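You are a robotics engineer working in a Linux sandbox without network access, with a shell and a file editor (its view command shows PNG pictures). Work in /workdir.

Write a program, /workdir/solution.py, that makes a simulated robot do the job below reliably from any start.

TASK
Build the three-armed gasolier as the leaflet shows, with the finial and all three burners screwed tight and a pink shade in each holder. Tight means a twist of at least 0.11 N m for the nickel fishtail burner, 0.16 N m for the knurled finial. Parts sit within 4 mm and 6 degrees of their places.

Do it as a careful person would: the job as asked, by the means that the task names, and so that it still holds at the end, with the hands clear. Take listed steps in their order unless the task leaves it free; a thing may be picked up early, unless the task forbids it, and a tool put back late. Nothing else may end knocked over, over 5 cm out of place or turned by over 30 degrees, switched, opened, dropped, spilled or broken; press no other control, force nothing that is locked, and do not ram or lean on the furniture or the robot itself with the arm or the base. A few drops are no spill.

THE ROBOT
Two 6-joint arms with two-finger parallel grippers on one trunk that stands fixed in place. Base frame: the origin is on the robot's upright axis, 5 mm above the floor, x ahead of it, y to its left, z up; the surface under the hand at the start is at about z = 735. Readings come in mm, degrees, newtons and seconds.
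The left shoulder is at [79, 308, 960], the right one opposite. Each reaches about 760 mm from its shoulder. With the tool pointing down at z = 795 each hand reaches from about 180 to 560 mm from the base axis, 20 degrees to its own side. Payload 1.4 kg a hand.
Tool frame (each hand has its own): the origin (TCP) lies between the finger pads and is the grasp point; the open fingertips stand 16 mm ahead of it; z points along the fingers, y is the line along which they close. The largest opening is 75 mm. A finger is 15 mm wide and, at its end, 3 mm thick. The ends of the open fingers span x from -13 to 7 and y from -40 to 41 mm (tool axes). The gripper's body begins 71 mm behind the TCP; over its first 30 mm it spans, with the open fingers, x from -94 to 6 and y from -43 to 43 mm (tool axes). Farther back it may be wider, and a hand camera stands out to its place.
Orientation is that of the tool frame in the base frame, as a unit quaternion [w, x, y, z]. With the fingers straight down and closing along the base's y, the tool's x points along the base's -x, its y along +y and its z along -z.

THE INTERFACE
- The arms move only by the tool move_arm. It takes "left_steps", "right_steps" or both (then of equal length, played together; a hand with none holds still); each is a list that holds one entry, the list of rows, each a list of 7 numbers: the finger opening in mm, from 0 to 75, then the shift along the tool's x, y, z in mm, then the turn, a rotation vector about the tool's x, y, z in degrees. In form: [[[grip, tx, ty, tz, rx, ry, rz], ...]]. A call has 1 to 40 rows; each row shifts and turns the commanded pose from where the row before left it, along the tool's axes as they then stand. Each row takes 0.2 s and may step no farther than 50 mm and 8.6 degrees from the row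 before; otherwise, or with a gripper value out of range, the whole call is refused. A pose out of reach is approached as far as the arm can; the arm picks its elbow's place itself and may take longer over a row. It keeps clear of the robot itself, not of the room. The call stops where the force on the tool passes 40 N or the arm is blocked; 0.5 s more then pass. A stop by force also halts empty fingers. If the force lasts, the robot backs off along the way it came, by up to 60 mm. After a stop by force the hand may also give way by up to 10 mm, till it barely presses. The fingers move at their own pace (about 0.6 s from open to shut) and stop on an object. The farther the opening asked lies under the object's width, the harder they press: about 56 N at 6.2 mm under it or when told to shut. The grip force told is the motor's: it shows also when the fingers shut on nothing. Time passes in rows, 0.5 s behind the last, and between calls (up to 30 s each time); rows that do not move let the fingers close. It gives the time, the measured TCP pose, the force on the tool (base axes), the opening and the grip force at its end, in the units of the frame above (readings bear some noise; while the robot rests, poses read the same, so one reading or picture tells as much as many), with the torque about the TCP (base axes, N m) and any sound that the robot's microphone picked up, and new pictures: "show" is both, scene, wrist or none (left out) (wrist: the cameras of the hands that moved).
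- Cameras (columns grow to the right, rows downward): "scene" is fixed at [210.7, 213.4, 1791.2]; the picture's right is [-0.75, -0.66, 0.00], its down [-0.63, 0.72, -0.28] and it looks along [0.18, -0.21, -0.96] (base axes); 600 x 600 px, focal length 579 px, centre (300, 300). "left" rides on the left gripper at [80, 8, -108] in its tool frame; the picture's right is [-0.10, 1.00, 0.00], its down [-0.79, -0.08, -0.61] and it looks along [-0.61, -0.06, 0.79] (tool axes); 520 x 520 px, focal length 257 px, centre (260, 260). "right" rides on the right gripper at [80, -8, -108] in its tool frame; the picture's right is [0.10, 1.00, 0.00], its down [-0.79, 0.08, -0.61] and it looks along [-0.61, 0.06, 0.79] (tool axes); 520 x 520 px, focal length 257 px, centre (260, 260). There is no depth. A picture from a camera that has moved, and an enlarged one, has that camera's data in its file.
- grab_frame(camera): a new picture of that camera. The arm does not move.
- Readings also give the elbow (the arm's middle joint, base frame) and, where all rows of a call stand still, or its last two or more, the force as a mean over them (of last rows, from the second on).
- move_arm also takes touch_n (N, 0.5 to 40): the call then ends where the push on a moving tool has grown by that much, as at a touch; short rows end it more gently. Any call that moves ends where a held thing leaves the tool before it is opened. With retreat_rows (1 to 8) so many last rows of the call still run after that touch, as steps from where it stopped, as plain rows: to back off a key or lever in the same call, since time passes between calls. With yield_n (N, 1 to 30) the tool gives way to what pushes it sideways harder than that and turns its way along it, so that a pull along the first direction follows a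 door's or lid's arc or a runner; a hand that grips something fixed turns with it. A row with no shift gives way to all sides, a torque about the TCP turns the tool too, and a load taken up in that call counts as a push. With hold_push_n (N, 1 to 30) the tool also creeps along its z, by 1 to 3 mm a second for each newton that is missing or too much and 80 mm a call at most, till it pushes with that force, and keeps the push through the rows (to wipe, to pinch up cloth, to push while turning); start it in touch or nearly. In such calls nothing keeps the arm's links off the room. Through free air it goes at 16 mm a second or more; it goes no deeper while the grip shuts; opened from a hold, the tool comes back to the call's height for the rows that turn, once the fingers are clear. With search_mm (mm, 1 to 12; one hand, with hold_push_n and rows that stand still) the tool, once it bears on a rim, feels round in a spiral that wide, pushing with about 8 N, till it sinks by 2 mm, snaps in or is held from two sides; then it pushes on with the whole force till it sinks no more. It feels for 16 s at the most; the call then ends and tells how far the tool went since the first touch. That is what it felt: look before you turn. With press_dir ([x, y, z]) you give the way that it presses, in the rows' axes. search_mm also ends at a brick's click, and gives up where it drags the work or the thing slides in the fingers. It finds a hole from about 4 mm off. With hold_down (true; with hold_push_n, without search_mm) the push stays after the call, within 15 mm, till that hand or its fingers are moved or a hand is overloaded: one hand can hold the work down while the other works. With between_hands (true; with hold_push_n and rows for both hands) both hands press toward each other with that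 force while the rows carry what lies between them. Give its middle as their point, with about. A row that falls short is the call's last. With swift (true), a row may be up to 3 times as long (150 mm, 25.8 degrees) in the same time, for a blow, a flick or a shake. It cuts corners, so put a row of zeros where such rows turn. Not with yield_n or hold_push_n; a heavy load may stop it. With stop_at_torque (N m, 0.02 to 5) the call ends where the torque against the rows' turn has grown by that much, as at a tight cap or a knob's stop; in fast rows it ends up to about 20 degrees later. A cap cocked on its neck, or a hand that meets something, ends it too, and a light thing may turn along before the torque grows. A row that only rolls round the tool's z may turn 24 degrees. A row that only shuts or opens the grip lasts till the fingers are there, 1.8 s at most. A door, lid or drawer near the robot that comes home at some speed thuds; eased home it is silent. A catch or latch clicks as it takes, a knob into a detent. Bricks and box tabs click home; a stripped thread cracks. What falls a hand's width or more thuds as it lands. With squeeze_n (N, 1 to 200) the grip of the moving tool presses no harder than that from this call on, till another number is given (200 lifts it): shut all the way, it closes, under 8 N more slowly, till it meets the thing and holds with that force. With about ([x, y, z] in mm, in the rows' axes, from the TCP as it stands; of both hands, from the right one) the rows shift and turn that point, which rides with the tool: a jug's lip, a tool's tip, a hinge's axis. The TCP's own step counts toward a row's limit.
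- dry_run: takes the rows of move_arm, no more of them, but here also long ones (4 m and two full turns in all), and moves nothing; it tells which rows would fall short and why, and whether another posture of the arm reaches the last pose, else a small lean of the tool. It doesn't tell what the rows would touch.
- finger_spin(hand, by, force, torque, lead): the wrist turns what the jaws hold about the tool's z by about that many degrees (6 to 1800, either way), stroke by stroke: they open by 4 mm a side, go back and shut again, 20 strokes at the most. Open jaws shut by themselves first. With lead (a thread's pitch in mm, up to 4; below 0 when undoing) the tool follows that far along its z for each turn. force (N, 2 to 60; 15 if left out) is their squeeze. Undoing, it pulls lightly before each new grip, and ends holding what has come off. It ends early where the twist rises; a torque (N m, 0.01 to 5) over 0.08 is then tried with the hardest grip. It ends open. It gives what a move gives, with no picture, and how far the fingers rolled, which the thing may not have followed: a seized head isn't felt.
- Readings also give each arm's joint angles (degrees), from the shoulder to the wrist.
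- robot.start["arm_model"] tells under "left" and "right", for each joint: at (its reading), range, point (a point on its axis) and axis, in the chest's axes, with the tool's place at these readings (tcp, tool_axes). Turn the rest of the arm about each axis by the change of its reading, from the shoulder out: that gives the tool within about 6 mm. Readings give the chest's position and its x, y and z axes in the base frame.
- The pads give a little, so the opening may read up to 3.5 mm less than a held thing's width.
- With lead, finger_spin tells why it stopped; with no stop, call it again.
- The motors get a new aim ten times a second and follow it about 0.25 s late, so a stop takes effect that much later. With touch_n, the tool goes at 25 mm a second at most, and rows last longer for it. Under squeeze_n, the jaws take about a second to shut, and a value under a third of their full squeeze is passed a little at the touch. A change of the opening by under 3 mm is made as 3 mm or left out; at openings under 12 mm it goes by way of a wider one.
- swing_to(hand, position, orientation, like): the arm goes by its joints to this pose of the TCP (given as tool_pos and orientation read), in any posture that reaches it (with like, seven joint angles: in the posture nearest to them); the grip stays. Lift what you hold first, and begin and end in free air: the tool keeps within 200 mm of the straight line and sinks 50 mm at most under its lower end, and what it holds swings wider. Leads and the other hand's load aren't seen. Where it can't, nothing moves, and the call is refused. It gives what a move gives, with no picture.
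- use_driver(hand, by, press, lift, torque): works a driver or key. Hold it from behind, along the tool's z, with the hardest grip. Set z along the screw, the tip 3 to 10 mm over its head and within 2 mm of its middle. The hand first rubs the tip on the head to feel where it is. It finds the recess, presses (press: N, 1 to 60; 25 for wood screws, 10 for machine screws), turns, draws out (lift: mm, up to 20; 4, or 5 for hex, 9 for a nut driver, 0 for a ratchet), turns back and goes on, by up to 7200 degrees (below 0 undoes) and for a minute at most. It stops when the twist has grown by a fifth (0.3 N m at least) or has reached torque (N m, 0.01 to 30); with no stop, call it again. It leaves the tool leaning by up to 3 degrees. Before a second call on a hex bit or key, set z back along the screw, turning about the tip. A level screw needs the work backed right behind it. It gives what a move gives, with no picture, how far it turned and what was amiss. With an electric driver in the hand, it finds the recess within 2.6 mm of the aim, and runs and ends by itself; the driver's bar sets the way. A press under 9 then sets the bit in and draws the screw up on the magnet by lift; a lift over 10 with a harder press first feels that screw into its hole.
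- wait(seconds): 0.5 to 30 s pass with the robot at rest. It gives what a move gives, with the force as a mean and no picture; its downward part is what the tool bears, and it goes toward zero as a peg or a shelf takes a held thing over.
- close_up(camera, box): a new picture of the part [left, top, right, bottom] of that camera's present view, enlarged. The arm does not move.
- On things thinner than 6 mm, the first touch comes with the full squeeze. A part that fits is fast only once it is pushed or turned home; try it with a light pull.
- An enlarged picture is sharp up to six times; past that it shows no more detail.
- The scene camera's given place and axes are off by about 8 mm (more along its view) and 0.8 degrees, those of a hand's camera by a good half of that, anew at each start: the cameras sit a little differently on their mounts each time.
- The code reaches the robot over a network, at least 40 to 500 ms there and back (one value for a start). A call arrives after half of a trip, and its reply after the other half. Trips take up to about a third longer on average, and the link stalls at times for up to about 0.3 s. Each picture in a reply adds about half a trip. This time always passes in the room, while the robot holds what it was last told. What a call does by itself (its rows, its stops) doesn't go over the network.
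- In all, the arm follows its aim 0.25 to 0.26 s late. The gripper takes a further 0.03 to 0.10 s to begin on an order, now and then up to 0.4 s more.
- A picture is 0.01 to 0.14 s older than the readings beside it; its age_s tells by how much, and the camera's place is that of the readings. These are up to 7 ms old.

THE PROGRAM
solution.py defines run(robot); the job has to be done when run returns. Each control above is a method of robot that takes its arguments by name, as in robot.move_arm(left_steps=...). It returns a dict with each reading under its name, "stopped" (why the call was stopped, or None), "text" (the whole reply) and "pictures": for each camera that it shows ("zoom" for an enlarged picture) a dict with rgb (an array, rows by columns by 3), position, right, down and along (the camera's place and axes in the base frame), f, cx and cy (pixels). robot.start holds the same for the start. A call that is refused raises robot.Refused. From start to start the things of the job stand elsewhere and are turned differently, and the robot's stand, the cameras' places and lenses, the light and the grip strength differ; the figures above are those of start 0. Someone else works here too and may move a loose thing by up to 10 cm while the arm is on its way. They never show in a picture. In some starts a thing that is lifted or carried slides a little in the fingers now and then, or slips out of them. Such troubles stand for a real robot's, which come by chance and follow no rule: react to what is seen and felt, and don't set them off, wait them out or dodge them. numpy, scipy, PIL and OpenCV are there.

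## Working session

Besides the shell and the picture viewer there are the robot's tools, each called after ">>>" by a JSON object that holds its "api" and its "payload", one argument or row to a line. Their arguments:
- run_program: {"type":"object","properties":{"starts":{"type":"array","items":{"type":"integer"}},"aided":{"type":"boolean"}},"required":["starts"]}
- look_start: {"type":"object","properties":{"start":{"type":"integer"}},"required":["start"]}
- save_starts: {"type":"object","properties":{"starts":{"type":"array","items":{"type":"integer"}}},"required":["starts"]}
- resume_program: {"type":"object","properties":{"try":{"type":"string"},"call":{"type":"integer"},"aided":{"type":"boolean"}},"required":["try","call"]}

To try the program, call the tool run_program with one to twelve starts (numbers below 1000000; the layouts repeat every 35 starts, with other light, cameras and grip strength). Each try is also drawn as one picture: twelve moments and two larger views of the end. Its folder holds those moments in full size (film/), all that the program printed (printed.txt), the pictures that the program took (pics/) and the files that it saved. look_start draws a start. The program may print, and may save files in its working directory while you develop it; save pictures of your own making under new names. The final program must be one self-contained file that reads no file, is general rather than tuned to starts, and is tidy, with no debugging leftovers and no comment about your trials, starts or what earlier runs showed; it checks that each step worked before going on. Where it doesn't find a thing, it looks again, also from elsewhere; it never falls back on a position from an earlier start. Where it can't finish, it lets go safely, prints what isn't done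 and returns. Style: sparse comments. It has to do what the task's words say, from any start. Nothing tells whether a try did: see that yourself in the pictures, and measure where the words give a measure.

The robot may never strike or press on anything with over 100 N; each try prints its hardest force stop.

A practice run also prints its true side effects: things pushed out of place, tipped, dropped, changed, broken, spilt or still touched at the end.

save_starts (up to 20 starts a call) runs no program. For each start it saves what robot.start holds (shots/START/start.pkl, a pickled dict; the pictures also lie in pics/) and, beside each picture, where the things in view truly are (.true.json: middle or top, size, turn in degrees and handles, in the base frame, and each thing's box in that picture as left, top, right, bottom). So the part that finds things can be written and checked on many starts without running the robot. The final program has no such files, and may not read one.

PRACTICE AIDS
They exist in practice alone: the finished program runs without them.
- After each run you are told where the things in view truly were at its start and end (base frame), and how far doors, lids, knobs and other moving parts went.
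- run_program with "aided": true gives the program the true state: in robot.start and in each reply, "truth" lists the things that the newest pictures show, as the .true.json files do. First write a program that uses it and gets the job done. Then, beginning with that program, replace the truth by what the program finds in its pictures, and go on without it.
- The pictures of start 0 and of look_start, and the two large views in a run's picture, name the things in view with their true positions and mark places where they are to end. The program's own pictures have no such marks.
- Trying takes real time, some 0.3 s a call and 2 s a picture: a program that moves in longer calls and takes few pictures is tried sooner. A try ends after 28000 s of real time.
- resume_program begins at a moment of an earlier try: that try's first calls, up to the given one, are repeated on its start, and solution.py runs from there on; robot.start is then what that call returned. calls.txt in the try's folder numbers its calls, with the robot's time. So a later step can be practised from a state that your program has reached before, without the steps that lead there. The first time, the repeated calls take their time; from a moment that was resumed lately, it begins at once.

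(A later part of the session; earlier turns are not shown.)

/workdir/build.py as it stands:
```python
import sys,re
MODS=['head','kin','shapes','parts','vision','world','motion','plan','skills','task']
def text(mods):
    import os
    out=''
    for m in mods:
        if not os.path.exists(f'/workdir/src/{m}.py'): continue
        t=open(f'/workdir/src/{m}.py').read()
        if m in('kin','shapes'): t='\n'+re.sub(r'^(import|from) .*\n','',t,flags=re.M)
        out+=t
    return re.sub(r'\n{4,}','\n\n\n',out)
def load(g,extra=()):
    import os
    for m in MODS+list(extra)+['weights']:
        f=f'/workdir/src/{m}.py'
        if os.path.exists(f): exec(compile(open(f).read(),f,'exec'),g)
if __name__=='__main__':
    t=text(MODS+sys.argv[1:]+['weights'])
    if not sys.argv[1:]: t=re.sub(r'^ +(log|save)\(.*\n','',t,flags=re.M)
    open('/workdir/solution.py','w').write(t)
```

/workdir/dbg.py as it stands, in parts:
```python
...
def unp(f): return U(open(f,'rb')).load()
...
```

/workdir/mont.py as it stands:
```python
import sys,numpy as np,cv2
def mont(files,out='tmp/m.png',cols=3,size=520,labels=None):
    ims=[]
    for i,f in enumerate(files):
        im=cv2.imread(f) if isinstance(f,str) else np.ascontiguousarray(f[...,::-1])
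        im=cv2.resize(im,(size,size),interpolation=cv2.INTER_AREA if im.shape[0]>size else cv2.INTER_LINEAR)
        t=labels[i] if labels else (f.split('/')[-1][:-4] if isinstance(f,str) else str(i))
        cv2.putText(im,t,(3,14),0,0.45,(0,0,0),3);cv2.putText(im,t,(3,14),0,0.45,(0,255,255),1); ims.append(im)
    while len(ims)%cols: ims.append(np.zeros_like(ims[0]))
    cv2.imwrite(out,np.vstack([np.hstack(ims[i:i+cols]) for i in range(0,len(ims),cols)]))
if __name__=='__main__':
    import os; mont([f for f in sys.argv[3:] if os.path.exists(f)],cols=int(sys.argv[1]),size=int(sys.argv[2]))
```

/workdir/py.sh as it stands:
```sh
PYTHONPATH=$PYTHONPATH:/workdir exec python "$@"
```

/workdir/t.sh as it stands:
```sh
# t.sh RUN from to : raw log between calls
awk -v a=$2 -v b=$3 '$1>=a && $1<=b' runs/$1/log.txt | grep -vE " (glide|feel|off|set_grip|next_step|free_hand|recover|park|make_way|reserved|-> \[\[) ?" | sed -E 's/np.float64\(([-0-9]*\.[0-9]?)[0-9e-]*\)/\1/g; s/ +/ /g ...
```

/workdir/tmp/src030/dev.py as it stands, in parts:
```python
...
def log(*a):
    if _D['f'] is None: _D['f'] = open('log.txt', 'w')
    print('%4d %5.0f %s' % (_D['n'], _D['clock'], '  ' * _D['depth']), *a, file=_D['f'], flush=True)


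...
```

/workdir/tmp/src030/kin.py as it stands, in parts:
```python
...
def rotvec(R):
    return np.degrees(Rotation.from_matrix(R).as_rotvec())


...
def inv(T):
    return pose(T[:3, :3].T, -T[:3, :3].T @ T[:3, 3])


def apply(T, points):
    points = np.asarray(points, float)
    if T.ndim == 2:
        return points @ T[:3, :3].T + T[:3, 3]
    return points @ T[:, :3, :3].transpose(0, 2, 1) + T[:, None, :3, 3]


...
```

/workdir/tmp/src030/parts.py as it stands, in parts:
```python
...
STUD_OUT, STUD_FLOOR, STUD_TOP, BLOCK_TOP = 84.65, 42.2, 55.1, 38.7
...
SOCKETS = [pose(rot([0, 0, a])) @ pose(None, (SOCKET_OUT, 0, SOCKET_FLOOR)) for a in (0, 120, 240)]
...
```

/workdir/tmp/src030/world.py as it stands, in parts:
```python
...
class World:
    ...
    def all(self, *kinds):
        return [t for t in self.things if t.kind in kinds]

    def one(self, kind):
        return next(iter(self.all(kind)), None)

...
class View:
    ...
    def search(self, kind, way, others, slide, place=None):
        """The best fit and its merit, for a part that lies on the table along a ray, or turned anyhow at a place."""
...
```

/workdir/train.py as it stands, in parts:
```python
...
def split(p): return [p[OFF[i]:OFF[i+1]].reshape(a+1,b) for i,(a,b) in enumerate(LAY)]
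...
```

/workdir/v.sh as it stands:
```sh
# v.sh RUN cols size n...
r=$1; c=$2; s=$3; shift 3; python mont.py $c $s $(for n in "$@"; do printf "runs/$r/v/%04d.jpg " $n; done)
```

```bash
cd /workdir && sed -n 420,780p src/world.py; cat dbg.py | head -80
```

```text
    def unhidden(self, points, things):
        shown = self.picture.shows(apply(inv(self.camera.T), points))
        shown[shown] = self.world.in_sight(self.camera.place, points[shown], things)
        return shown

    def edges(self, thing, others, most):
        edges = thing.shape.edges(apply(inv(thing.T), self.camera.place))
        edges = edges[self.picture.shows(apply(inv(self.camera.T) @ thing.T, edges[:, :3]))]
        edges = edges[::len(edges) // most + 1]
        return edges[self.unhidden(apply(thing.T, edges[:, :3] + 0.45 * edges[:, 6:9]), others + [thing])]

    def share(self, thing, others):
        """How much of a thing is in view, and how much of that looks like it."""
        points = apply(thing.T, thing.shape.skin(thing.shape.radius / 4))
        points = points[self.unhidden(points, others)]
        if not len(points):
            return 0.0, 0.0
        level = self.picture.at(NET_SCALE * self.depth(thing))
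        return (len(points) / len(thing.shape.skin(thing.shape.radius / 4)),
                level.read(level.mask(thing.kind), apply(inv(self.camera.T), points)).mean())

    def worth(self, thing, others):
        return min(self.picture.f / self.depth(thing), 3) * self.share(thing, others)[0] ** 2

    def align(self, thing, edges, C):
        """Searches among the poses that C allows for the one whose outline suits the picture best."""
        M, depth, rng = inv(self.camera.T) @ thing.T, self.depth(thing), np.random.default_rng(0)
        picture, level = self.picture.at(min(self.picture.f, 2 * depth)), self.picture.at(NET_SCALE * depth)
        _, n, G = picture.project_edges(M, edges)
        lever, outline = edges[:, :3] - thing.centre, edges[:, 9] > 0
        J, stiffness = np.hstack([G, np.radians(np.cross(lever, G))]), np.linalg.inv(C)
        mean, spread = np.zeros(6), 1.7 * C
        for _ in range(9):
            pixels = np.sqrt(((J @ spread) * J).sum(1).mean())
            if pixels < 0.8:
                break
            blur = 1.2 * 2 ** np.clip(np.round(np.log2(pixels / 2.4)), 0, 4)
            steps = mean + rng.normal(size=(200, 6)) @ np.linalg.cholesky(spread).T
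            X = apply(M, lever @ rot(-steps[:, 3:]) + thing.centre + steps[:, None, :3])
            score = picture.agreement(picture.pixels(X), n, blur).mean(1) if blur < 6 else 0
            if thing.kind != 'finger':
                mask = cv2.GaussianBlur(level.mask(thing.kind), (0, 0), blur * level.f / picture.f / 4)
                X = X[:, outline]
                out = np.insert(n[outline], 2, 0, 1) * X[..., 2:] * (blur / picture.f + 2 / level.f)
                score = score + 0.5 * (level.read(mask, X - out) - level.read(mask, X + out)).mean(1)
            best = steps[np.argsort(0.002 * ((steps @ stiffness) * steps).sum(1) - score)[:22]]
            mean, spread = best.mean(0), 0.2 * spread + 0.8 * (best - mean).T @ (best - mean) / len(best)
        return mean

    def fit(self, thing, C, others):
        """Fits a thing's edges to the picture, from where it is thought to be with covariance C."""
        start, depth, C = thing.T, self.depth(thing), C + 0.01 * np.eye(6)
        trial, picture = copy(thing), self.picture.at(min(self.picture.f, 3.2 * depth))
        trial.local, trial.parent = start, None
        edges = self.edges(trial, others, 300)
        if edges[:, 9].sum() < 12:
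            return None
        if thing.kind not in FIXTURES:
            trial.correct(self.align(trial, edges, C))
        for reach in (60, 45, 30, 20, 14, 2.2, 1.6, 1.4) if thing.kind in FIXTURES else (4, 3, 2.2, 1.6, 1.4):
            if reach in (30, 4, 2.2):
                edges = self.edges(trial, others, 700)
            if edges[:, 9].sum() < 12:
                return None
            level = self.picture.at(NET_SCALE * depth) if reach > 4 else picture
            u, n, G = level.project_edges(inv(self.camera.T) @ trial.T, edges)
            if reach > 4:
                misses, sure = level.mask_edges(thing.kind, u, n, reach)
                low = edges[:, 2] < (10 if thing.kind == 'rack' else np.inf)
                sure *= edges[:, 9] * low / (4 + (20 * misses / reach) ** 2)
            else:
                misses, sure = level.nearest_edges(u, n, reach)
            length = np.linalg.norm(np.diff(u, axis=0), axis=1)
            weight = np.sqrt(sure * min(0.5, np.median(length) / 8))
            J = np.hstack([G, np.radians(np.cross(edges[:, :3] - thing.centre, G))]) * weight[:, None]
            T, moved = trial.T, step_to(thing.centre, inv(start) @ trial.T)
            trial.correct(np.linalg.solve(C @ J.T @ J + np.eye(6), C @ J.T @ (weight * misses) - moved))
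        Q, L = np.linalg.qr(J)
        return Fit(T, L, Q.T @ (weight * misses), np.average(sure * (np.abs(misses) < 1.2), weights=0.3 + edges[:, 9]),
                   self.share(trial, others)[1] if thing.kind in COUNT else 1.0)

    def noise(self, thing, fit):
        """The noise of a fit, allowing for faults of the part's model."""
        depth, size = self.depth(thing), min(0.6 * thing.shape.radius, 80)
        way, fault = unit(apply(inv(thing.T), self.camera.place) - thing.centre), 0.1 + 0.15 * depth / self.picture.f
        fault *= 2 if thing.kind not in COUNT else max(1, 30 * depth / self.picture.f / thing.shape.radius)
        floor = fault ** 2 * block_diag(np.eye(3) + np.outer(way, way) * (0.6 * depth / size) ** 2,
                                        np.eye(3) * np.degrees(1 / size) ** 2)
        return (np.eye(6) + fit.weight @ floor @ fit.weight.T) * max(1, 0.36 / max(fit.edges, 0.1)) ** 4

    def use(self, thing, fit, gate=30):
        misses = fit.rest + fit.weight @ step_to(thing.centre, inv(thing.T) @ fit.T)
        H = fit.weight @ self.world.jacobian(thing, self.camera)
        return self.world.update(H, misses, self.noise(thing, fit), gate)

    def rate(self, kind, poses, others, slide):
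        """How well the silhouette of each pose covers the net's mask, after sliding it by up to so many mm."""
        shape, eye = SHAPES[kind], inv(self.camera.T)
        middle = apply(eye @ poses[0], shape.middle)
        level, across = self.picture.at(NET_SCALE * middle[2]), turning(UP, unit(middle)).T[:2]
        square = lambda n: (np.indices((n, n)).reshape(2, -1).T / (n - 1) * 2 - 1) @ across
        grid, slides = middle + 1.1 * shape.radius * square(36 if kind == 'arm' else 22), slide * square(11)
        back = np.linalg.inv(eye @ poses)
        ways, starts = unit(grid) @ back[:, :3, :3].transpose(0, 2, 1), np.repeat(back[:, None, :3, 3], len(grid), 1)
        far = shape.hit(starts.reshape(-1, 3), ways.reshape(-1, 3), np.inf).reshape(len(poses), -1, 1)
        met = np.isfinite(far)
        model = part_coordinates(kind, starts + ways * np.where(met, far, 0)) * met
        X = grid + slides[:, None]
        wide = middle + (1.1 * shape.radius + slide) * square(30)
        free = self.unhidden(apply(self.camera.T, wide), others)[cKDTree(wide).query(X)[1]]
        share = level.read(level.mask(kind), X) * free
        told = np.stack([level.read(cells, X) for cells in level.cells[-2:]], -1)
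        gain = 2 * share - 0.9 * free - 0.1 - 0.5 * share * (told ** 2).sum(2)
        score = (met[..., 0] @ gain.T - 0.5 * (model ** 2).sum(2) @ share.T
                 + model.reshape(len(poses), -1) @ (told * share[..., None]).reshape(len(slides), -1).T)
        area = AREAS[kind] / np.sum((grid[1] - grid[0]) ** 2)
        return score.max(1) / area, slides[score.argmax(1)] @ self.camera.T[:3, :3].T

    def merit(self, kind, fit, others):
        return max(fit.edges, 2 * fit.edges - 0.35) + 0.5 * self.rate(kind, fit.T[None], others, 0)[0][0]

    def resting_poses(self, kind, way):
        shape, eye, world = SHAPES[kind], self.camera.place, self.world
        for R in rest_turns(kind):
            height = R[2] @ shape.middle - (shape.corners @ R[2]).min()
            at = lambda z: eye + way * (z + height - eye[2]) / way[2]
            place = at(world.level if kind == 'stand' else world.ground(at(world.level + 5)[None])[0])
            yaws = range(0, 120, 15) if kind == 'stand' else range(0, 360, 10) if kind == 'arm' else range(0, 360, 20)
            uphill = world.uphill(place, shape.radius) * (kind in ROUND)
            for yaw in yaws[:1 if abs(R[2, 2]) > 0.9999 and kind != 'stand' else None]:
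                yield pose(rot([0, 0, yaw]) @ R, place)
                if uphill.any():
                    yield pose(rot(18 * np.cross(unit(uphill), UP)) @ rot([0, 0, yaw]) @ R, at(world.level + 6))

    def search(self, kind, way, others, slide, place=None):
        """The best fit and its merit, for a part that lies on the table along a ray, or turned anyhow at a place."""
        world, lying, found, tried = self.world, place is None, [(0.0, NO_FIT)], []
        poses = list(self.resting_poses(kind, way)) if lying else [pose(R, place) for R in EVERY_WAY]
        poses = np.array(poses) @ pose(None, -SHAPES[kind].middle)
        scores, slides = self.rate(kind, poses, others, slide)
        sharp = self.picture.f > np.linalg.norm(poses[0, :3, 3] - self.camera.place) and scores.max() > 0.2
        for i in np.argsort(-scores):
            T, go_on = pose(None, slides[i]) @ poses[i], sharp and max(fit.edges for _, fit in found) < 0.4
            if scores[i] < max(0.08, (0.6 - 0.3 * go_on) * scores.max()) or len(tried) > 3 + 9 * go_on:
                break
            if kind != 'stand':
                differences = [np.abs((T - other)[:3, :3] * [kind == 'arm', 0, 1]).max() for other in tried]
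                if min(differences, default=1) < 0.6 - 0.28 * go_on:
                    continue
                tried.append(T)
            flat = (lying and kind in ROUND and not world.uphill(T[:3, 3], SHAPES[kind].radius).any()
                    and not world.leans(kind, T))
            R, tilt = np.kron(np.eye(2), T[:3, :3]), 1.5 if kind == 'stand' or flat else 9
            C = block_diag(6 * np.eye(3) + 30 * np.outer(way, way) / way[2] ** (2 * lying),
                           np.diag([tilt, tilt, 7]) ** 2)
            fit = self.fit(Thing(kind, T), R.T @ C @ R, others)
            if fit and fit.share > (0.3 if fit.edges > 0.45 else 0.45) and (not lying or world.supported(kind, fit.T)):
                found.append((self.merit(kind, fit, others), fit))
        return max(found, key=lambda pair: pair[0])

    def adopt(self, thing, fit):
        """Takes a fit as a fresh start for a thing."""
        world, T, parent = self.world, thing.nearest(fit.T), thing.parent
        fit = fit._replace(T=T, weight=fit.weight @ np.kron(np.eye(2), fit.T[:3, :3].T @ T[:3, :3]))
        sd = [7 if parent else 30] * 3 + [10, 10, 10 * thing.keyed]
        world.put(thing, parent, inv(parent.T) @ T if parent else T, sd)
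        self.use(thing, fit, np.inf)
        corners = apply(thing.T, thing.shape.corners)
        under = world.ground(corners) - world.level
        if not parent and corners[:, 2].min() < world.level + 30:
            world.rest_on(thing, (under.min() + under.max()) / 2, 3 + under.std())
        thing.searches, thing.best_scale, thing.match = 1, self.worth(thing, world.besides(thing)), fit.edges
        return True

    def leeway(self, thing):
        turn = 80 / thing.shape.radius
        return self.world.covariance(thing, self.camera) + np.diag([0.7, 0.7, 0.7, turn, turn, turn * thing.keyed]) ** 2

    def track_fixture(self, thing):
        world, scale = self.world, self.picture.f / self.depth(thing)
        if scale > 0.45 and self.picture.size / scale > 280:
            fit = self.fit(thing, self.leeway(thing) + np.diag([8, 8, 0, 0, 0, 2]) ** 2, world.besides(thing))
            telling = world.looks < 30 or unit(self.camera.place - thing.place)[2] > 0.35
            if fit and fit.edges > 0.25 and not self.use(thing, fit, 20) and fit.edges > 0.35 and telling:
                world.loosen(thing, (6, 6, 0, 0, 0, 1.5))
                world.doubt(self.camera, 0.05)
                self.use(thing, fit, 60)

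    def refit(self, thing, others):
        """Fits a held part that may have slid, or a mounted one that may have been pushed."""
        world, tilt = self.world, min(120 / thing.shape.radius, 4.5)
        J = 3 * world.jacobian(thing)[:, world.slots[world.one('stand')]] * STAND_SHIFT
        wide = thing.sliding() if thing.held else np.diag([2, 2, 2, tilt, tilt, 1.5 * thing.keyed]) ** 2 + J @ J.T
        return self.fit(thing, self.leeway(thing) + wide, others)

    def accept(self, thing, fit, others, trusted):
        """Takes a fit in. One that is at odds with what is known counts only where it is trusted."""
        world, turn = self.world, 160 / thing.shape.radius
        if self.use(thing, fit, 12):
            return True
        firm = self.fit(thing, world.covariance(thing, self.camera) + np.diag([0.1, 0.1, 0.1, 0, 0, 0]), others)
        if firm and firm.edges > fit.edges - 0.04 and (self.use(thing, firm, 20) or not trusted):
            return True
        if not trusted:
            return False
        off = np.linalg.norm(apply(fit.T, thing.centre) - thing.place)
        if thing.held:
            world.slide(thing, min(1, 0.25 + off / 4))
        else:
            world.loosen(thing, [2 if thing.parent else np.clip(off / 2, 2, 10)] * 3 + [turn, turn, 3 * thing.keyed])
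            if thing.parent:
                world.jolt(2)
        world.doubt(self.camera, 0.03)
        thing.settled = False
        return self.use(thing, fit)

    def track(self, thing):
        """Finds a known thing again. Tells whether it is there; None where the picture cannot say."""
        world, kind, scale = self.world, thing.kind, self.picture.f / self.depth(thing)
        others, way = world.besides(thing), unit(thing.place - self.camera.place)
        shown, share = self.share(thing, others)
        if shown < (0.1 if kind == 'stand' else 0.25) or scale * thing.shape.radius < 11:
            return None
        scale = min(scale, 3) * shown ** (1 if thing.held else 2)
        fit = self.fit(thing, self.leeway(thing), others)
        if not fit or np.linalg.norm(np.cross(way, apply(fit.T, thing.centre) - thing.place)) > 25:
            fit = NO_FIT
        alike = fit.share > 0.25 if thing.parent else fit.share > 0.45 and world.supported(kind, fit.T)
        if thing.parent and (thing.held or shown > 0.4) and scale > 0.6 and (not alike or fit.edges < 0.4):
            rival = self.refit(thing, others)
            if rival and rival.edges > max(0.4, fit.edges + 0.1):
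                fit, alike = rival, True
        fair = shown > 0.4 and scale > min(1.0, 0.7 * thing.best_scale)
        doubted = not alike or fit.edges < 0.3 or thing.searches < 3 or scale > 1.3 * thing.best_scale
        if not thing.parent and fair and shown > 0.6 and doubted and way[2] < -0.2:
            merit, rival = self.search(kind, way, others, 12)
            thing.searches, thing.best_scale = thing.searches + 1, max(thing.best_scale, scale)
            if (rival.edges > np.clip(thing.match - 0.08, 0.25, 0.42)
                    and merit > (self.merit(kind, fit, others) + 0.07 if alike else 0)):
                return self.adopt(thing, rival)
        if kind in ROUND and fair and scale > 1 and fit.edges < 0.36:
            if thing.held or (kind in SCREWED if thing.parent else world.leans(kind, thing.T)):
                rival = self.search(kind, way, others, 10, thing.place)[1]
                if rival.edges > max(0.47, fit.edges + 0.2):
                    return self.adopt(thing, rival)
        if alike and fit.edges > 0.15 or fit.edges > 0.4:
            if self.accept(thing, fit, others, alike and fit.edges > 0.36 and (thing.held or fair)):
                thing.match = max(fit.edges, thing.match - 0.07) if fair else thing.match
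                return True
        thing.match -= 0.1 * fair
        return False if shown > 0.5 and share < 0.3 and not alike else None

    def landing(self, kind, way, things):
        """Where the middle of a part that came along a ray would be stopped by one of these things."""
        eye = self.camera.place
        points = eye + np.outer(np.arange(60, (self.world.level + 10 - eye[2]) / min(way[2], -0.1), 4), way)
        gaps = np.min([t.shape.distance(apply(inv(t.T), points)) for t in things], 0)
        near = np.flatnonzero(gaps < SHAPES[kind].radius / 2)
        return points[near[0]] if len(near) else None

    def discover(self, kind):
        """Explains patches of a kind's mask that no known thing covers, by new or moved parts."""
        world, eye, R = self.world, self.camera.place, self.camera.T[:3, :3]
        dip = max(0.3, -(R @ self.picture.rays(np.full(2, self.picture.size / 2)))[2])
        level = self.picture.at(NET_SCALE * (eye[2] - world.level) / dip)
        rows, columns = np.nonzero(level.mask(kind) > 0.5)
        ways = level.rays(4.0 * np.column_stack([columns, rows]) + 1.5) @ R.T
        far = (eye[2] - world.level - 12) / np.maximum(-ways[:, 2], 0.01)
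        points = eye + ways * far[:, None]
        known = [t for t in world.all('leaflet', 'nipple', *COUNT) if t.parent or t.seen == world.looks]
        anywhere = kind in world.fallen and kind in ROUND and world.lacking(kind)
        covering = [t for t in known if t.kind in (kind, 'leaflet') or not anywhere]
        left = np.zeros(level.mask(kind).shape, np.uint8)
        left[rows, columns] = 2 - (world.in_sight(eye, points + 60 * ways, covering) & world.at_work(points))
        left = ((left == 1) & (cv2.dilate(left, None) == 1)).astype(np.uint8)
        patches = (cv2.connectedComponents(cv2.dilate(left, None))[1] * left)[rows, columns]
        areas = np.bincount(patches, (4 * far / level.f) ** 2 * (ways @ R[:, 2]) ** 3 * (patches > 0), 1)
        for patch in np.argsort(-areas)[:4]:
            own = patches == patch
            if areas[patch] < 0.3 * AREAS[kind]:
                break
            way = unit(ways[own].mean(0))
            if self.picture.f / far[own].mean() / (way @ R[:, 2]) * SHAPES[kind].radius < 12 or way[2] > -0.2:
                continue
            slide = SHAPES[kind].radius * (0.3 if 0.7 < areas[patch] / AREAS[kind] < 1.4 else 0.6)
            merit, fit = self.search(kind, way, known + world.all('rack'), slide)
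            place = self.landing(kind, way, known + world.all(*BOARDS)) if anywhere and fit.edges < 0.45 else None
            if place is not None:
                rival = self.search(kind, way, known, slide, place)
                if rival[1].edges > max(0.42, fit.edges + 0.1) and world.supported(kind, rival[1].T):
                    merit, fit = rival
            if merit > 0.45 and fit.edges > 0.22:
                self.enter(kind, fit, merit)
                return True
            world.hints.append((kind, points[own].mean(0) if place is None else place))
        return False

    def enter(self, kind, fit, merit):
        world, thing = self.world, Thing(kind, fit.T)
        apart = lambda t: np.linalg.norm(t.place - thing.place)
        unseen = [t for t in world.all(kind) if not t.parent and t.seen < world.looks
                  and (apart(t) < 25 or t.missed > t.seen and apart(t) < 150 or kind == 'stand')]
        worth, thing = self.worth(thing, []), min(unseen, key=apart) if unseen else world.add(thing, np.zeros(6))
        if thing.missed > thing.seen or worth > 0.7 * thing.best_scale:
            self.adopt(thing, fit)
        thing.seen, thing.belief = world.looks, max(merit, thing.belief)
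        if kind == 'stand' and not unseen:
            world.things.append(Thing('nipple', np.eye(4), thing))

    def find_nipple(self):
        world, stand = self.world, self.world.one('stand')
        points = apply(stand.T, [72 * S[:3, 0] + 12 * UP for S in SOCKETS])
        level = self.picture.at(NET_SCALE * self.depth(stand))
        share = level.read(level.mask('stand'), apply(inv(self.camera.T), points))
        world.nipple_votes += (share - 0.15) * self.unhidden(points, world.all(*COUNT))
        world.one('nipple').local = pose(SOCKETS[world.nipple_votes.argmax()][:3, :3])

    def find_fingers(self):
        """The fingers' outlines tell how the camera sits on its hand."""
        hand = self.camera.parent
        for shape, T in hand.solids(np.eye(4))[1:]:
            finger = Node(T, hand, (-10, 0, -10))
            finger.kind, finger.shape = 'finger', shape
            fit = self.fit(finger, self.world.covariance(finger, self.camera), [])
            if fit and fit.edges > 0.35:
                self.use(finger, fit._replace(weight=fit.weight / 4, rest=fit.rest / 4))

    def study(self):
        """Brings the world up to date with this picture."""
        world = self.world
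        for thing in sorted(world.all(*FIXTURES), key=lambda t: np.linalg.norm(t.place - self.camera.place)):
            self.track_fixture(thing)
        for kind in COUNT:
            for thing in sorted(world.all(kind), key=self.depth):
                there = self.track(thing)
                if there:
                    thing.seen, thing.belief = world.looks, min(thing.belief + 0.5, 2.0)
                elif there is False:
                    thing.missed, thing.belief = world.looks, thing.belief - 1.1
            if kind == 'stand' and not any(t.seen > t.missed for t in world.all(kind)):
                self.discover(kind)
        for kind in tuple(COUNT)[1:]:
            for _ in range(COUNT[kind] - sum(bool(t.parent) or t.seen == world.looks for t in world.all(kind))):
                if not self.discover(kind):
                    break
        for thing in world.loose() + world.all('stand'):
            doubled = any(t.ousts(thing) for t in world.all(*COUNT) if t is not thing)
            surplus = thing.belief < 1.3 and thing.seen < world.looks - 12 and not world.lacking(thing.kind)
            if (thing.belief < 0 or doubled or surplus) and thing.kind != 'stand':
                world.remove(thing)
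            elif thing.seen == world.looks and not thing.settled and thing.searches > 1:
                world.settle(thing)
        if world.one('stand') and world.one('stand').seen == world.looks:
            self.find_nipple()
import os,sys,pickle,time,json,glob; os.environ['OPENBLAS_NUM_THREADS']='1'
sys.path.insert(0,'/workdir')
import build; build.load(globals()); np.set_printoptions(precision=2,suppress=True,linewidth=200); cv2.setNumThreads(0)
from mont import mont
def _ShapeOf(k): return SHAPES[k]
class U(pickle.Unpickler):
    def find_class(s,m,n): return globals()[n] if m.startswith('<') else super().find_class(m,n)
def unp(f): return U(open(f,'rb')).load()
def getview(run,n):
    d=unp(f'/workdir/runs/{run}/v/{n:04d}.pkl'); W,name=d[:2]
    if len(d)>4: P=Picture(cv2.imdecode(d[4],1),d[5],d[6])
    else:
        f=glob.glob(f'/workdir/runs/{run}/pics/{n:03d}_*.png')[0]; j=json.load(open(f[:-3]+'json')); P=Picture(cv2.imread(f)[...,::-1].copy(),j['f'],(j['cx']-.5,j['cy']-.5))
    v=View(W,W.cameras[name],P); v.args=d[2:4]; v.truth=d[7] if len(d)>7 else None; return v
def draw(view):
    im=(255*(view.picture.rgb/255)**.7).astype('u1'); W=view.world
    for t in W.things:
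        e=view.edges(t,[o for o in W.things if o is not t],500)
        for u in view.picture.pixels(apply(inv(view.camera.T)@t.T,e[:,:3])): cv2.circle(im,tuple(np.round(u*16).astype(int)),10,(0,255,0) if t.seen==W.looks else (255,0,0) if t.missed==W.looks else (0,255,255),-1,cv2.LINE_AA,4)
    return im
COL=np.array([(0,0,0),(150,80,0),(255,255,0),(0,255,0),(255,128,0),(0,255,255),(0,0,255),(255,0,255),(60,60,120),(200,200,200)],'f4')
def masks(view,depth):
    L=view.picture.at(NET_SCALE*depth); return cv2.resize((L.cells[:10].transpose(1,2,0)@COL).astype('u1'),view.picture.rgb.shape[:2])
def spy(cls,*names):
    for n in names:
        def g(*a,_f=getattr(cls,n),_n=n,**k):
            r=_f(*a,**k); b=lambda x:getattr(x,'kind',None) or ('e%.2f s%.2f %s %.0f'%(x.edges,x.share,x.T[:3,3].round(1),np.degrees(np.arccos(min(1,x.T[2,2])))) if isinstance(x,Fit) else tuple(map(b,x)) if isinstance(x,tuple) else x)
            print('  ',_n,b(a[1]),'->',b(r)); return r
        setattr(cls,n,g)
def crop(v,t,poses=(),size=500,k=1.25):
    P=v.picture; X=apply(inv(v.camera.T),t.place); c=P.pixels(X); r=k*t.shape.radius*P.f/X[2]; s=size/2/r
    im=cv2.warpAffine((255*(P.rgb/255)**.7).astype('u1'),np.array([[s,0,size/2-s*c[0]],[0,s,size/2-s*c[1]]]),(size,size),flags=cv2.INTER_CUBIC)
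    for T,col in zip(poses,[(0,255,0),(255,0,0),(0,128,255)]):
        tt=copy(t); tt.local,tt.parent=T,None
        e=v.edges(tt,[o for o in v.world.things if o is not t],700)
        for u in (P.pixels(apply(inv(v.camera.T)@T,e[:,:3]))-c)*s+size/2: cv2.circle(im,tuple(np.round(u*16).astype(int)),14,col,-1,cv2.LINE_AA,4)
    return im
def show(ims,cols):
    ims=list(ims)+[0*ims[0]]*(-len(ims)%cols); cv2.imwrite('/workdir/tmp/m.png',np.vstack([np.hstack(ims[i:i+cols]) for i in range(0,len(ims),cols)])[...,::-1])
def state(run,n=10**6):
    ns=sorted(int(os.path.basename(f)[1:-4]) for f in glob.glob(f'/workdir/runs/{run}/s[0-9]*.pkl')); n=max(k for k in ns if k<=n)
    return unp(f'/workdir/runs/{run}/s{n}.pkl')[0]
def topview(W,extra=(),k=.7):
    im=np.full((int(900*k),int(1400*k),3),255,'u1'); px=lambda X:np.round(np.c_[800-X[:,1],850-X[:,0]]*k).astype('i4')
    for sh,T,col in [(s,W.room,(200,200,200)) for s in FURNITURE]+[(t.shape,t.T,(190,200,230) if t.kind in BOARDS else tuple(map(int,.8*COL[CLASSES.index(t.kind.replace('nipple','stand'))]))) for t in W.things]+[(RACK_SOCKETS,W.one('rack').T,(120,80,0))]:
        for so in sh.solids: cv2.fillConvexPoly(im,cv2.convexHull(px(apply(T,Shape([so]).corners))),col)
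    cv2.polylines(im,[cv2.convexHull(px(PLATE.corners))],True,(0,0,0))
    for h,T in [(h,h.T) for h in W.hands.values()]+list(extra):
        c,r=h.gripper(h.width); b,rb=h.balls(h.solve(T)[0])
        for u,q in zip(px(np.vstack([apply(T,c),b])),np.r_[r,rb]): cv2.circle(im,tuple(u),int(q*k),(90,90,90))
    return im
```

```bash
cd /workdir && cat > tmp/a.py <<'E'
from dbg import *
run='030_start277'
last=None
for f in sorted(glob.glob(f'runs/{run}/v/*.pkl')):
    n=int(f[-8:-4])
    if n<150 or n>480: continue
    d=unp(f); W=d[0]; st=W.one('stand')
    out=[]
    for a in W.all('arm'):
        if a.parent is st:
            S=min(SOCKETS,key=lambda S:np.abs(S-a.local).sum())
            out.append(np.r_[apply(inv(S)@a.local,(STUD_OUT,0,STUD_TOP))-(STUD_OUT,0,STUD_TOP),rotvec((inv(S)@a.local)[:3,:3])])
    out=np.array(out)
    if last is None or out.shape!=last.shape or abs(out-last).max()>0.8:
        print(n,d[1],*[o.round(1) for o in out]); last=out
print(d[7][:3])
E
sh py.sh tmp/a.py
```

```text
150 right [ 2.2  0.4 -2.8 -0.8  2.4  0.1] [ 1.9  0.6 -2.2 -0.4  2.2  0.1]
160 left [ 2.2  0.5 -2.8 -0.7  2.4  0.1] [ 0.7  0.9  1.   0.1 -0.2  0.3] [ 1.9  0.7 -2.3 -0.5  2.2  0.2]
161 right [ 2.3  0.5 -2.9 -0.7  2.4  0.1] [ 1.9  0.2 -2.4  0.1  2.3  0.1] [ 2.   0.5 -2.4 -0.5  2.3 -0. ]
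164 left [ 2.2  0.6 -2.8 -0.7  2.4  0.2] [ 1.6 -0.2 -2.1  0.9  1.6  0.2] [ 2.   0.6 -2.3 -0.7  2.2  0. ]
189 scene [ 2.3  0.7 -2.9 -0.6  2.5  0.3] [ 1.8  0.3 -2.3  0.1  2.2  0.2] [ 1.8  0.6 -2.3 -0.3  2.1  0.2]
224 left [ 2.1 -0.2 -2.7 -0.4  2.3 -0.2] [ 1.7  0.3 -2.4  0.   2.2  0.2] [ 1.8  0.3 -2.3 -0.2  2.1  0.1]
345 left [ 1.6 -1.7 -1.7 -0.1  1.7 -1.1] [ 1.3 -1.2 -1.8 -0.3  1.7 -1. ] [ 1.9  0.1 -2.5 -0.3  2.2 -0.1]
348 left [ 1.6 -1.2 -1.8 -0.1  1.7 -0.7] [ 1.4 -0.4 -1.9 -0.2  1.8 -0.3] [ 1.9  0.1 -2.5 -0.3  2.2 -0.1]
350 scene [ 1.6 -0.9 -1.8 -0.1  1.7 -0.6] [ 0.9  0.1 -0.8 -0.5  1.2 -0.2] [ 1.9  0.1 -2.5 -0.3  2.2 -0.1]
352 left [ 1.6 -0.9 -1.8 -0.1  1.7 -0.6] [ 0.9  0.2 -0.9 -0.5  1.2 -0.2] [ 0.9  0.  -0.8  0.2  1.1  0.2]
371 left [ 1.6 -0.  -1.8 -0.1  1.7  0.1] [ 0.9  0.1 -0.8 -0.5  1.2 -0.2] [ 0.9 -0.1 -0.9  0.2  1.1  0.1]
373 scene [ 1.7 -0.1 -1.9 -0.1  1.8  0. ] [ 3.7 -0.3  1.1  0.2  0.9 -0.4] [ 0.9 -0.1 -0.9  0.2  1.1  0.1]
377 scene [ 1.7 -0.1 -2.  -0.1  1.8 -0. ] [ 5.1 -0.2  1.7  0.2  0.9 -0.3] [ 0.9 -0.  -0.9  0.1  1.1  0.1]
386 scene [ 1.6  0.  -1.9 -0.1  1.7  0.1] [ 5.9 -0.2  2.1  0.1  0.8 -0.4] [ 0.9  0.  -0.9  0.1  1.1  0.1]
441 scene [ 1.5  0.6 -1.7 -0.1  1.6  0.5] [ 6.1  0.1  2.2  0.2  0.8 -0.2] [ 1.2 -0.8 -1.3 -0.1  1.4 -0.6]
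465 left [ 1.5  0.6 -1.7 -0.2  1.6  0.4] [ 2.8 -0.7  1.3  0.1  0.5 -0.8] [ 1.  -0.9 -0.9 -0.   1.2 -0.6]
470 scene [ 1.6  0.6 -1.8 -0.2  1.7  0.5] [ 1.9 -0.2 -0.  -0.1  1.  -0.6] [ 1.  -1.  -0.9 -0.   1.2 -0.7]
480 left [ 1.6  0.6 -1.8 -0.2  1.7  0.4] [ 1.6 -0.  -0.9 -0.   1.3 -0.3] [ 1.  -1.1 -0.9 -0.   1.1 -0.7]
[{'name': 'gasolier stand', 'centre': [386.0, 100.0, 809.0], 'size': [124.0, 144.0, 134.0], 'yaw': -79.0, 'tilt': 0, 'foot_top_z': [742.0, 876.0]}, {'name': 'scroll arm', 'centre': [333.0, 147.0, 837.0], 'size': [103.0, 22.0, 55.0], 'yaw': 130.0, 'tilt': 1, 'foot_top_z': [809.0, 865.0]}, {'name': 'pierced glass holder', 'centre': [480.0, 119.0, 858.0], 'size': [51.0, 51.0, 15.0], 'yaw': 9.0, 'tilt': 1, 'foot_top_z': [850.0, 866.0]}]
```

```bash
cd /workdir && cat > tmp/a.py <<'E'
from dbg import *
for run in sorted(glob.glob('runs/02[89]_*')+glob.glob('runs/030_*')):
    rows=[];rh=[]
    for f in sorted(glob.glob(f'{run}/v/*.pkl'))[::4]:
        try: d=unp(f)
        except Exception as e: continue
        W=d[0]; st=W.one('stand')
        if not any(h.parent is not None for h in W.all('holder') if not h.held): continue
        for a in W.all('arm'):
            if a.parent is st:
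                S=min(SOCKETS,key=lambda S:np.abs(S-a.local).sum())
                rows.append(np.r_[apply(inv(S)@a.local,(STUD_OUT,0,STUD_TOP))-(STUD_OUT,0,STUD_TOP),rotvec((inv(S)@a.local)[:3,:3]),(inv(S)@a.local)[:3,3]])
        for h in W.all('holder'):
            if h.parent and not h.held: rh.append(h.local[:3,3]-(STUD_OUT,0,STUD_FLOOR))
    if not rows: continue
    rows=np.array(rows); rh=np.array(rh)
    print(run[5:],'med',np.median(rows,0).round(1),'max dev',np.abs(rows-np.median(rows,0)).max(0)[:3].round(1),'hol',np.percentile(abs(rh),98,0).round(1))
E
sh py.sh tmp/a.py; sh v.sh 030_start277 3 420 373 377 386 439 440 441
```

```text
028_start212 med [ 1.1  0.4 -0.9 -0.1  1.1  0.3  0.  -0.3  0.8] max dev [0.9 6.9 1.2] hol [0.6 0.6 0.2]
028_start215 med [ 1.1 -0.3 -0.9 -0.1  1.1 -0.2  0.1  0.2  0.8] max dev [0.6 5.9 1. ] hol [0.4 0.8 0.1]
028_start217 med [ 0.9 -1.6 -0.5 -0.1  0.9 -1.1  0.1 -0.   0.8] max dev [0.9 5.1 1.4] hol [0.8 0.4 0.3]
028_start218 med [ 0.8 -0.3 -0.5 -0.   0.8 -0.2  0.   0.1  0.8] max dev [0.8 5.4 1. ] hol [0.4 1.  0.5]
028_start219 med [ 1.  -1.  -0.9 -0.1  1.2 -0.9  0.  -0.2  0.8] max dev [1.  5.3 1.8] hol [0.5 0.7 0.8]
028_start221 med [ 0.8 -0.1 -0.5  0.   0.8 -0.3  0.   0.1  0.8] max dev [0.6 7.5 0.9] hol [0.7 0.6 0.2]
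028_start224 med [ 1.1 -0.5 -0.7 -0.2  1.2 -0.5 -0.  -0.2  0.9] max dev [1.1 6.2 1.6] hol [0.7 0.2 0.2]
028_start227 med [ 0.9 -0.4 -0.5 -0.1  0.9 -0.   0.1 -0.1  0.9] max dev [0.7 6.5 1.2] hol [3.8 4.  2.4]
029_start263 med [ 1.  -0.9 -0.7 -0.1  1.  -0.7  0.1 -0.1  0.8] max dev [0.8 4.7 1.2] hol [0.6 1.4 0.7]
029_start265 med [ 1.1  0.2 -1.  -0.   1.1  0.2  0.1 -0.1  0.8] max dev [0.7 5.3 1.2] hol [1.  0.8 0.3]
029_start266 med [ 0.9 -0.7 -0.6  0.   1.  -0.3 -0.  -0.3  0.8] max dev [0.8 5.8 1.6] hol [0.7 0.5 0.2]
029_start267 med [ 1.  -2.4 -0.7  0.   1.1 -1.5 -0.  -0.2  0.9] max dev [0.9 4.7 1.6] hol [0.7 0.6 0.4]
029_start268 med [ 1.  -0.5 -0.6 -0.2  1.1 -0.3  0.2  0.   0.9] max dev [0.8 4.4 1. ] hol [0.5 0.6 0.3]
029_start273 med [ 1.1  0.1 -1.   0.   1.2  0.1  0.  -0.   0.8] max dev [0.8 6.1 1.1] hol [0.5 0.6 0.2]
029_start274 med [ 0.8 -1.5 -0.6  0.1  0.9 -0.9 -0.   0.   0.8] max dev [0.7 6.4 1.2] hol [0.4 0.5 0.2]
029_start275 med [ 1.3 -1.1 -0.9 -0.1  1.3 -0.8  0.1  0.   0.9] max dev [0.9 4.1 1.5] hol [0.7 0.5 0.3]
030_start255 med [ 0.7 -0.7 -0.4 -0.1  0.8 -0.7 -0.   0.   0.8] max dev [0.9 6.  0.8] hol [0.8 0.5 0.1]
030_start260 med [ 1.  -1.9 -0.9 -0.   1.2 -1.1 -0.1  0.   0.8] max dev [0.8 4.9 1.3] hol [0.4 0.6 0.6]
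030_start270 med [ 0.9 -0.7 -0.6 -0.   1.  -0.4  0.  -0.1  0.9] max dev [1.2 4.9 1.8] hol [0.4 0.6 0.3]
030_start276 med [ 0.9 -0.8 -0.4  0.2  0.9 -0.3  0.1 -0.2  1.1] max dev [0.9 5.3 1.3] hol [0.4 0.5 0.7]
030_start277 med [ 1.1 -0.2 -0.9  0.   1.2 -0.2 -0.1 -0.   0.8] max dev [5.  1.3 3.1] hol [0.5 0.6 0.3]
030_start283 med [ 0.8 -0.8 -0.6  0.   0.8 -0.8  0.1  0.3  0.7] max dev [0.7 5.  0.8] hol [0.9 0.9 0.3]
030_start291 med [ 0.9 -0.8 -0.5  0.1  0.8 -0.5  0.1  0.2  0.8] max dev [0.7 5.6 1.3] hol [0.8 0.6 0.2]
030_start294 med [ 0.7 -0.4 -0.4  0.   0.8 -0.3 -0.1  0.   0.9] max dev [1.  6.2 1.3] hol [0.6 0.4 0.2]
```

View /workdir/tmp/m.png

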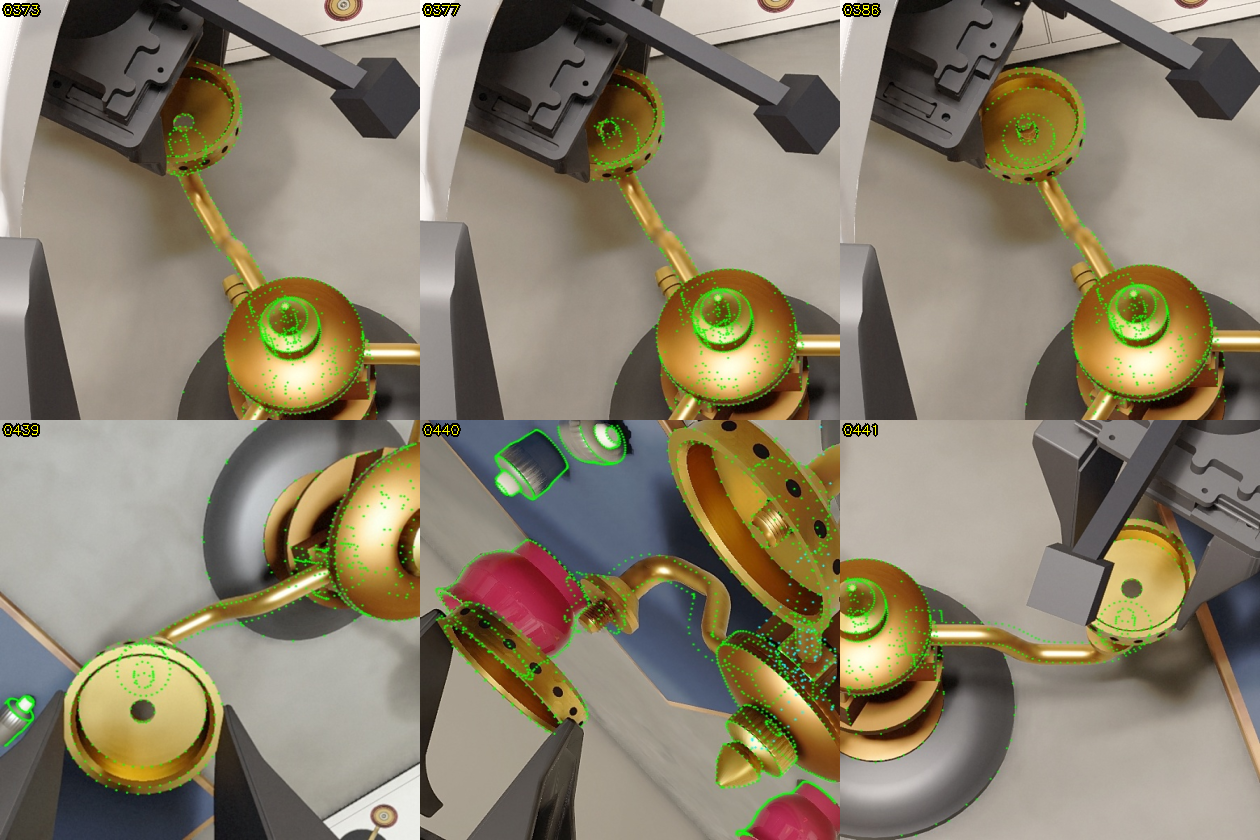

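```bash
cd /workdir && sh t.sh 030_start277 682 930 150 | grep -vE "^[0-9]+  (scene|left|right) x|travel|face|reach_for|take right|take left" | head -120; cat > tmp/a.py <<'E'
import re,glob,collections,numpy as np
D=collections.defaultdict(list)
for f in sorted(glob.glob('runs/02[5-9]_*/log.txt')+glob.glob('runs/030_*/log.txt')):
    k=None
    for l in open(f):
        m=re.search(r' insert \w+ (\w+)\[',l)
        if m: k=m[1]
        m=re.search(r' home \[([^\]]*)\]',l)
        if m: D[k].append((float(m[1].split()[1]),f[5:-8],l.split()[0]))
for k,v in D.items():
    v.sort(); print(k,len(v),np.percentile([a for a,*_ in v],[0,10,50,90,97]).round(1),v[-4:])
E
python tmp/a.py
```

```text
682  -> True
682  unblock holder[ 247 -113 759]
682  -> False
682  fetch holder[ 247 -113 759] (g(-50,51,0.0) g(-40,51,0.0) g(-30,51,0.0) g(-20,51,0.0) g(-10,51,0.0) g(0,51,0.0) g(10,51,0.0) g(20,51,0.0) g(30,51,
682  awkward [(99.4, array([ 0.9, 0.9, 0 , 1 , 0 , -0.8, 0.1, 0 ])), (100.5, array([ 0.9, -0.7, 0 , 1 , 0 , -0 , -0.2, -0 ]))]
682  -> False
682  unblock holder[ 247 -113 759] 150
682  -> False
682  fetch holder[ 247 -113 759] (g(-24,0,0.0) g(0,0,0.0) g(24,0,0.0) g(45,0,0.0) g(-24,0,0.0) g(0,0,0.0) g(24,0,0.0) g(45,0,0.0) g(-24,0,0.0) g(0,0,0
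682  awkward [(-0.1, array([ 0.7, 0 , 0 , 0.1, 0 , -0.3, 0 , -0 ])), (-0.1, array([ 0.7, 0 , -0 , 0.2, -0 , 0.8, -0 , -0 ]))]
682  drag holder[ 247 -113 759] right (0.00 [ 243.1 -109.6 790 ]/2 0 [-0 -0 1])
684  check_on right holder[ 247 -113 759]
688  -> True
696  rise right
697  check_on right holder[ 287 -150 759]
699  -> False
699  -> True
699  -> (right g(0,51,1.5) [344.4 -1.6 849.7]/2 True 8.63)
699  unblock holder[ 253 -120 750]
699  -> False
699  move holder[ 253 -120 750] (right g(0,51,1.5) [344.4 -1.6 849.7]/2 True 8.63) holder[344 -2 850]
699  pick holder[ 253 -120 750] right g(0,51,1.5) (1.45 [ 252.8 -119.3 767.3]/2 71.00 [0 0 1])
700  check_on right holder[ 253 -120 750]
703  -> True
708  rise right way=[0 0 1]
710  insert right holder[ 252 -119 790] holder[344 -2 850]
710  carry right holder[ 252 -119 790] [344.2 -1.7 849.6]/2 37.90 holder[344 -2 850]
711  -> (0.30 [343.1 -2.5 874.4]/4 71.00 [0 0 1])
711  check_on right arm[357 37 836] holder[339 -1 896]
715  -> True
715  carry right holder[337 0 902] [344.1 -1.6 849.6]/2 37.90 holder[344 -2 850]
715  TROUBLE no room to leave the holder
716  rise right 30
720  put_aside right holder[336 -1 927]
720  set_down right holder[336 -1 927] [255.3 -12.9 757.3]/0
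720  carry right holder[336 -1 927] [255.3 -12.9 757.3]/0
721  -> (0.45 [255.3 -9.5 760.9]/3 71.00 [0 0 1])
727  let_go right holder[257 -11 750] 71.00
728  rise right
729  check_on right holder[255 -13 750]
732  -> True
732  unblock holder[257 -10 749]
732  -> False
732  unblock holder[257 -10 749] 150
732  -> False
732  fetch holder[257 -10 749] (g(-24,0,0.0) g(0,0,0.0) g(24,0,0.0) g(45,0,0.0) g(-24,0,0.0) g(0,0,0.0) g(24,0,0.0) g(45,0,0.0) g(-24,0,0.0) g(0,0,0.0
732  awkward [(-0.1, array([ 0.7, -0 , -0 , 0.1, 0 , -0.6, -0 , -0 ])), (-0.1, array([ 0.7, 0 , 0 , 0.5, 0 , 0.7, 0 , -0 ]))]
732  drag holder[257 -10 749] right (0.00 [255.4 -7.1 780.5]/6 0 [ 0 -0 1])
733  check_on right holder[257 -10 749]
737  -> True
743  rise right
744  check_on right holder[281 -60 749]
746  TROUBLE the holder is not where it was
747  unblock holder[269 -30 748]
747  -> False
747  fetch holder[269 -30 748] (g(-50,51,0.0) g(-40,51,0.0) g(-30,51,0.0) g(-20,51,0.0) g(-10,51,0.0) g(0,51,0.0) g(10,51,0.0) g(20,51,0.0) g(30,51,0.
747  awkward [(142.5, array([ 0.9, 0.8, 0 , 1 , 0 , 0.5, -0.2, -0.2])), (144.3, array([ 0.9, -0.7, -0.2, 1 , -0.2, -0.4, -0.1, -0 ]))]
747  -> False
747  unblock holder[269 -30 748] 150
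747  -> False
747  fetch holder[269 -30 748] (g(-24,0,0.0) g(0,0,0.0) g(24,0,0.0) g(45,0,0.0) g(-24,0,0.0) g(0,0,0.0) g(24,0,0.0) g(45,0,0.0) g(-24,0,0.0) g(0,0,0.0
747  awkward [(1.0, array([ 0.7, 0 , 0 , -0 , -0 , 0.2, 0 , 0 ])), (1.0, array([ 0.7, -0 , -0 , 0 , -0 , -0.6, 0 , -0 ]))]
747  drag holder[269 -30 748] left (0.00 [266.9 -25.3 779.5]/0 0 [0 0 1])
749  check_on left holder[269 -30 748]
752  -> True
760  rise left
761  check_on left holder[293 -80 750]
763  TROUBLE the holder is not where it was
764  take_stock
775  unblock holder[278 -33 749]
775  -> False
775  fetch holder[278 -33 749] (g(-50,51,0.0) g(-40,51,0.0) g(-30,51,0.0) g(-20,51,0.0) g(-10,51,0.0) g(0,51,0.0) g(10,51,0.0) g(20,51,0.0) g(30,51,0.
775  awkward [(80.9, array([ 0.9, 1 , 0 , 1 , 0 , -0.7, -0.2, 0.1])), (86.6, array([ 0.9, -1 , -0 , 1 , 0 , 0.2, 0.1, 0 ]))]
775  -> False
775  unblock holder[278 -33 749] 150
775  -> False
775  fetch holder[278 -33 749] (g(-24,0,0.0) g(0,0,0.0) g(24,0,0.0) g(45,0,0.0) g(-24,0,0.0) g(0,0,0.0) g(24,0,0.0) g(45,0,0.0) g(-24,0,0.0) g(0,0,0.0
775  awkward [(-0.1, array([ 0.7, -0 , -0 , 0.4, -0 , 0.3, 0 , -0 ])), (-0.1, array([ 0.7, 0 , -0 , 0.5, 0 , -0.9, 0 , 0 ]))]
775  drag holder[278 -33 749] right (0.00 [277 -30 780.7]/6 0 [0 0 1])
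777  check_on right holder[278 -33 749]
780  -> True
788  rise right
789  check_on right holder[301 -85 749]
792  -> False
792  -> True
792  unblock holder[282 -34 747]
792  -> False
792  fetch holder[282 -34 747] (g(-50,51,0.0) g(-40,51,0.0) g(-30,51,0.0) g(-20,51,0.0) g(-10,51,0.0) g(0,51,0.0) g(10,51,0.0) g(20,51,0.0) g(30,51,0.
792  awkward [(151.8, array([ 0.9, -0.9, 0.3, 1 , 0.1, -0.7, -0.1, 0.1])), (149.0, array([ 0.9, 0.9, 0.2, 1 , 0.4, 0.2, -0.2, 0.4]))]
792  -> False
792  unblock holder[282 -34 747] 150
792  -> False
792  fetch holder[282 -34 747] (g(-24,0,0.0) g(0,0,0.0) g(24,0,0.0) g(45,0,0.0) g(-24,0,0.0) g(0,0,0.0) g(24,0,0.0) g(45,0,0.0) g(-24,0,0.0) g(0,0,0.0
792  awkward [(-0.1, array([ 0.7, -0 , -0 , 0 , 0 , -0.3, -0 , 0 ])), (-0.1, array([ 0.7, 0 , 0 , 0.1, -0 , -0.5, -0 , 0 ]))]
792  drag holder[282 -34 747] left (0.00 [279.6 -29.9 778.3]/1 0 [-0 0 1])
794  check_on left holder[282 -34 747]
798  -> True
806  rise left
807  check_on left holder[302 -85 749]
810  -> False
810  -> True
810  unblock holder[301 -60 749]
810  -> False
810  unblock holder[301 -60 749] 150
810  -> False
810  fetch holder[301 -60 749] (g(-24,0,0.0) g(0,0,0.0) g(24,0,0.0) g(45,0,0.0) g(-24,0,0.0) g(0,0,0.0) g(24,0,0.0) g(45,0,0.0) g(-24,0,0.0) g(0,0,0.0
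810  awkward [(-0.1, array([ 0.7, -0 , 0 , 0.2, -0 , 0.1, 0 , 0 ])), (-0.1, array([ 0.7, -0 , -0 , 0.2, 0 , 0.9, -0 , 0 ]))]
810  drag holder[301 -60 749] left (0.00 [299.1 -55.3 780.4]/2 0 [0 0 1])
811  check_on left holder[301 -60 749]
815  -> True
824  TROUBLE out of reach
825  rise left
826  unblock holder[301 -60 749]
826  -> False
826  fetch holder[301 -60 749] (g(-50,51,0.0) g(-40,51,0.0) g(-30,51,0.0) g(-20,51,0.0) g(-10,51,0.0) g(0,51,0.0) g(10,51,0.0) g(20,51,0.0) g(30,51,0.
826  awkward [(85.4, array([ 0.9, -0.8, 0 , 1 , 0.1, -0.6, -0.1, -0.1])), (83.7, array([ 0.9, 0.8, 0.1, 1 , 0 , 0.3, -0.1, 0.1]))]
826  -> False
826  unblock holder[301 -60 749] 150
826  -> False
826  fetch holder[301 -60 749] (g(-24,0,0.0) g(0,0,0.0) g(24,0,0.0) g(45,0,0.0) g(-24,0,0.0) g(0,0,0.0) g(24,0,0.0) g(45,0,0.0) g(-24,0,0.0) g(0,0,0.0
arm 122 [-3.2 -0.5  0.6  1.4  2.2] [(2.5, '025_start144', '161'), (3.4, '027_start188', '144'), (3.7, '025_start156', '96'), (4.0, '030_start255', '224')]
cover 40 [0.8 1.  1.3 1.7 2.4] [(1.8, '027_start199', '291'), (1.9, '029_start273', '243'), (2.5, '029_start266', '305'), (3.5, '027_start202', '229')]
finial 40 [6.1 6.2 6.7 6.9 7. ] [(6.9, '030_start277', '249'), (6.9, '030_start291', '360'), (7.0, '025_start173', '273'), (7.0, '027_start202', '283')]
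holder 120 [-2.  -1.6 -0.7  0.1  0.4] [(0.5, '027_start209', '520'), (0.5, '028_start224', '524'), (0.6, '030_start276', '535'), (6.9, '030_start277', '457')]
burner 113 [-0.2  2.4  3.1  3.8  4.2] [(4.2, '025_start173', '658'), (4.3, '025_start141', '1197'), (4.3, '029_start268', '899'), (6.1, '027_start190', '574')]
shade 106 [-2.3 -1.7 -0.9 -0.   0.4] [(0.4, '025_start156', '887'), (0.6, '029_start263', '1007'), (0.7, '029_start274', '954'), (2.0, '030_start294', '1100')]
```

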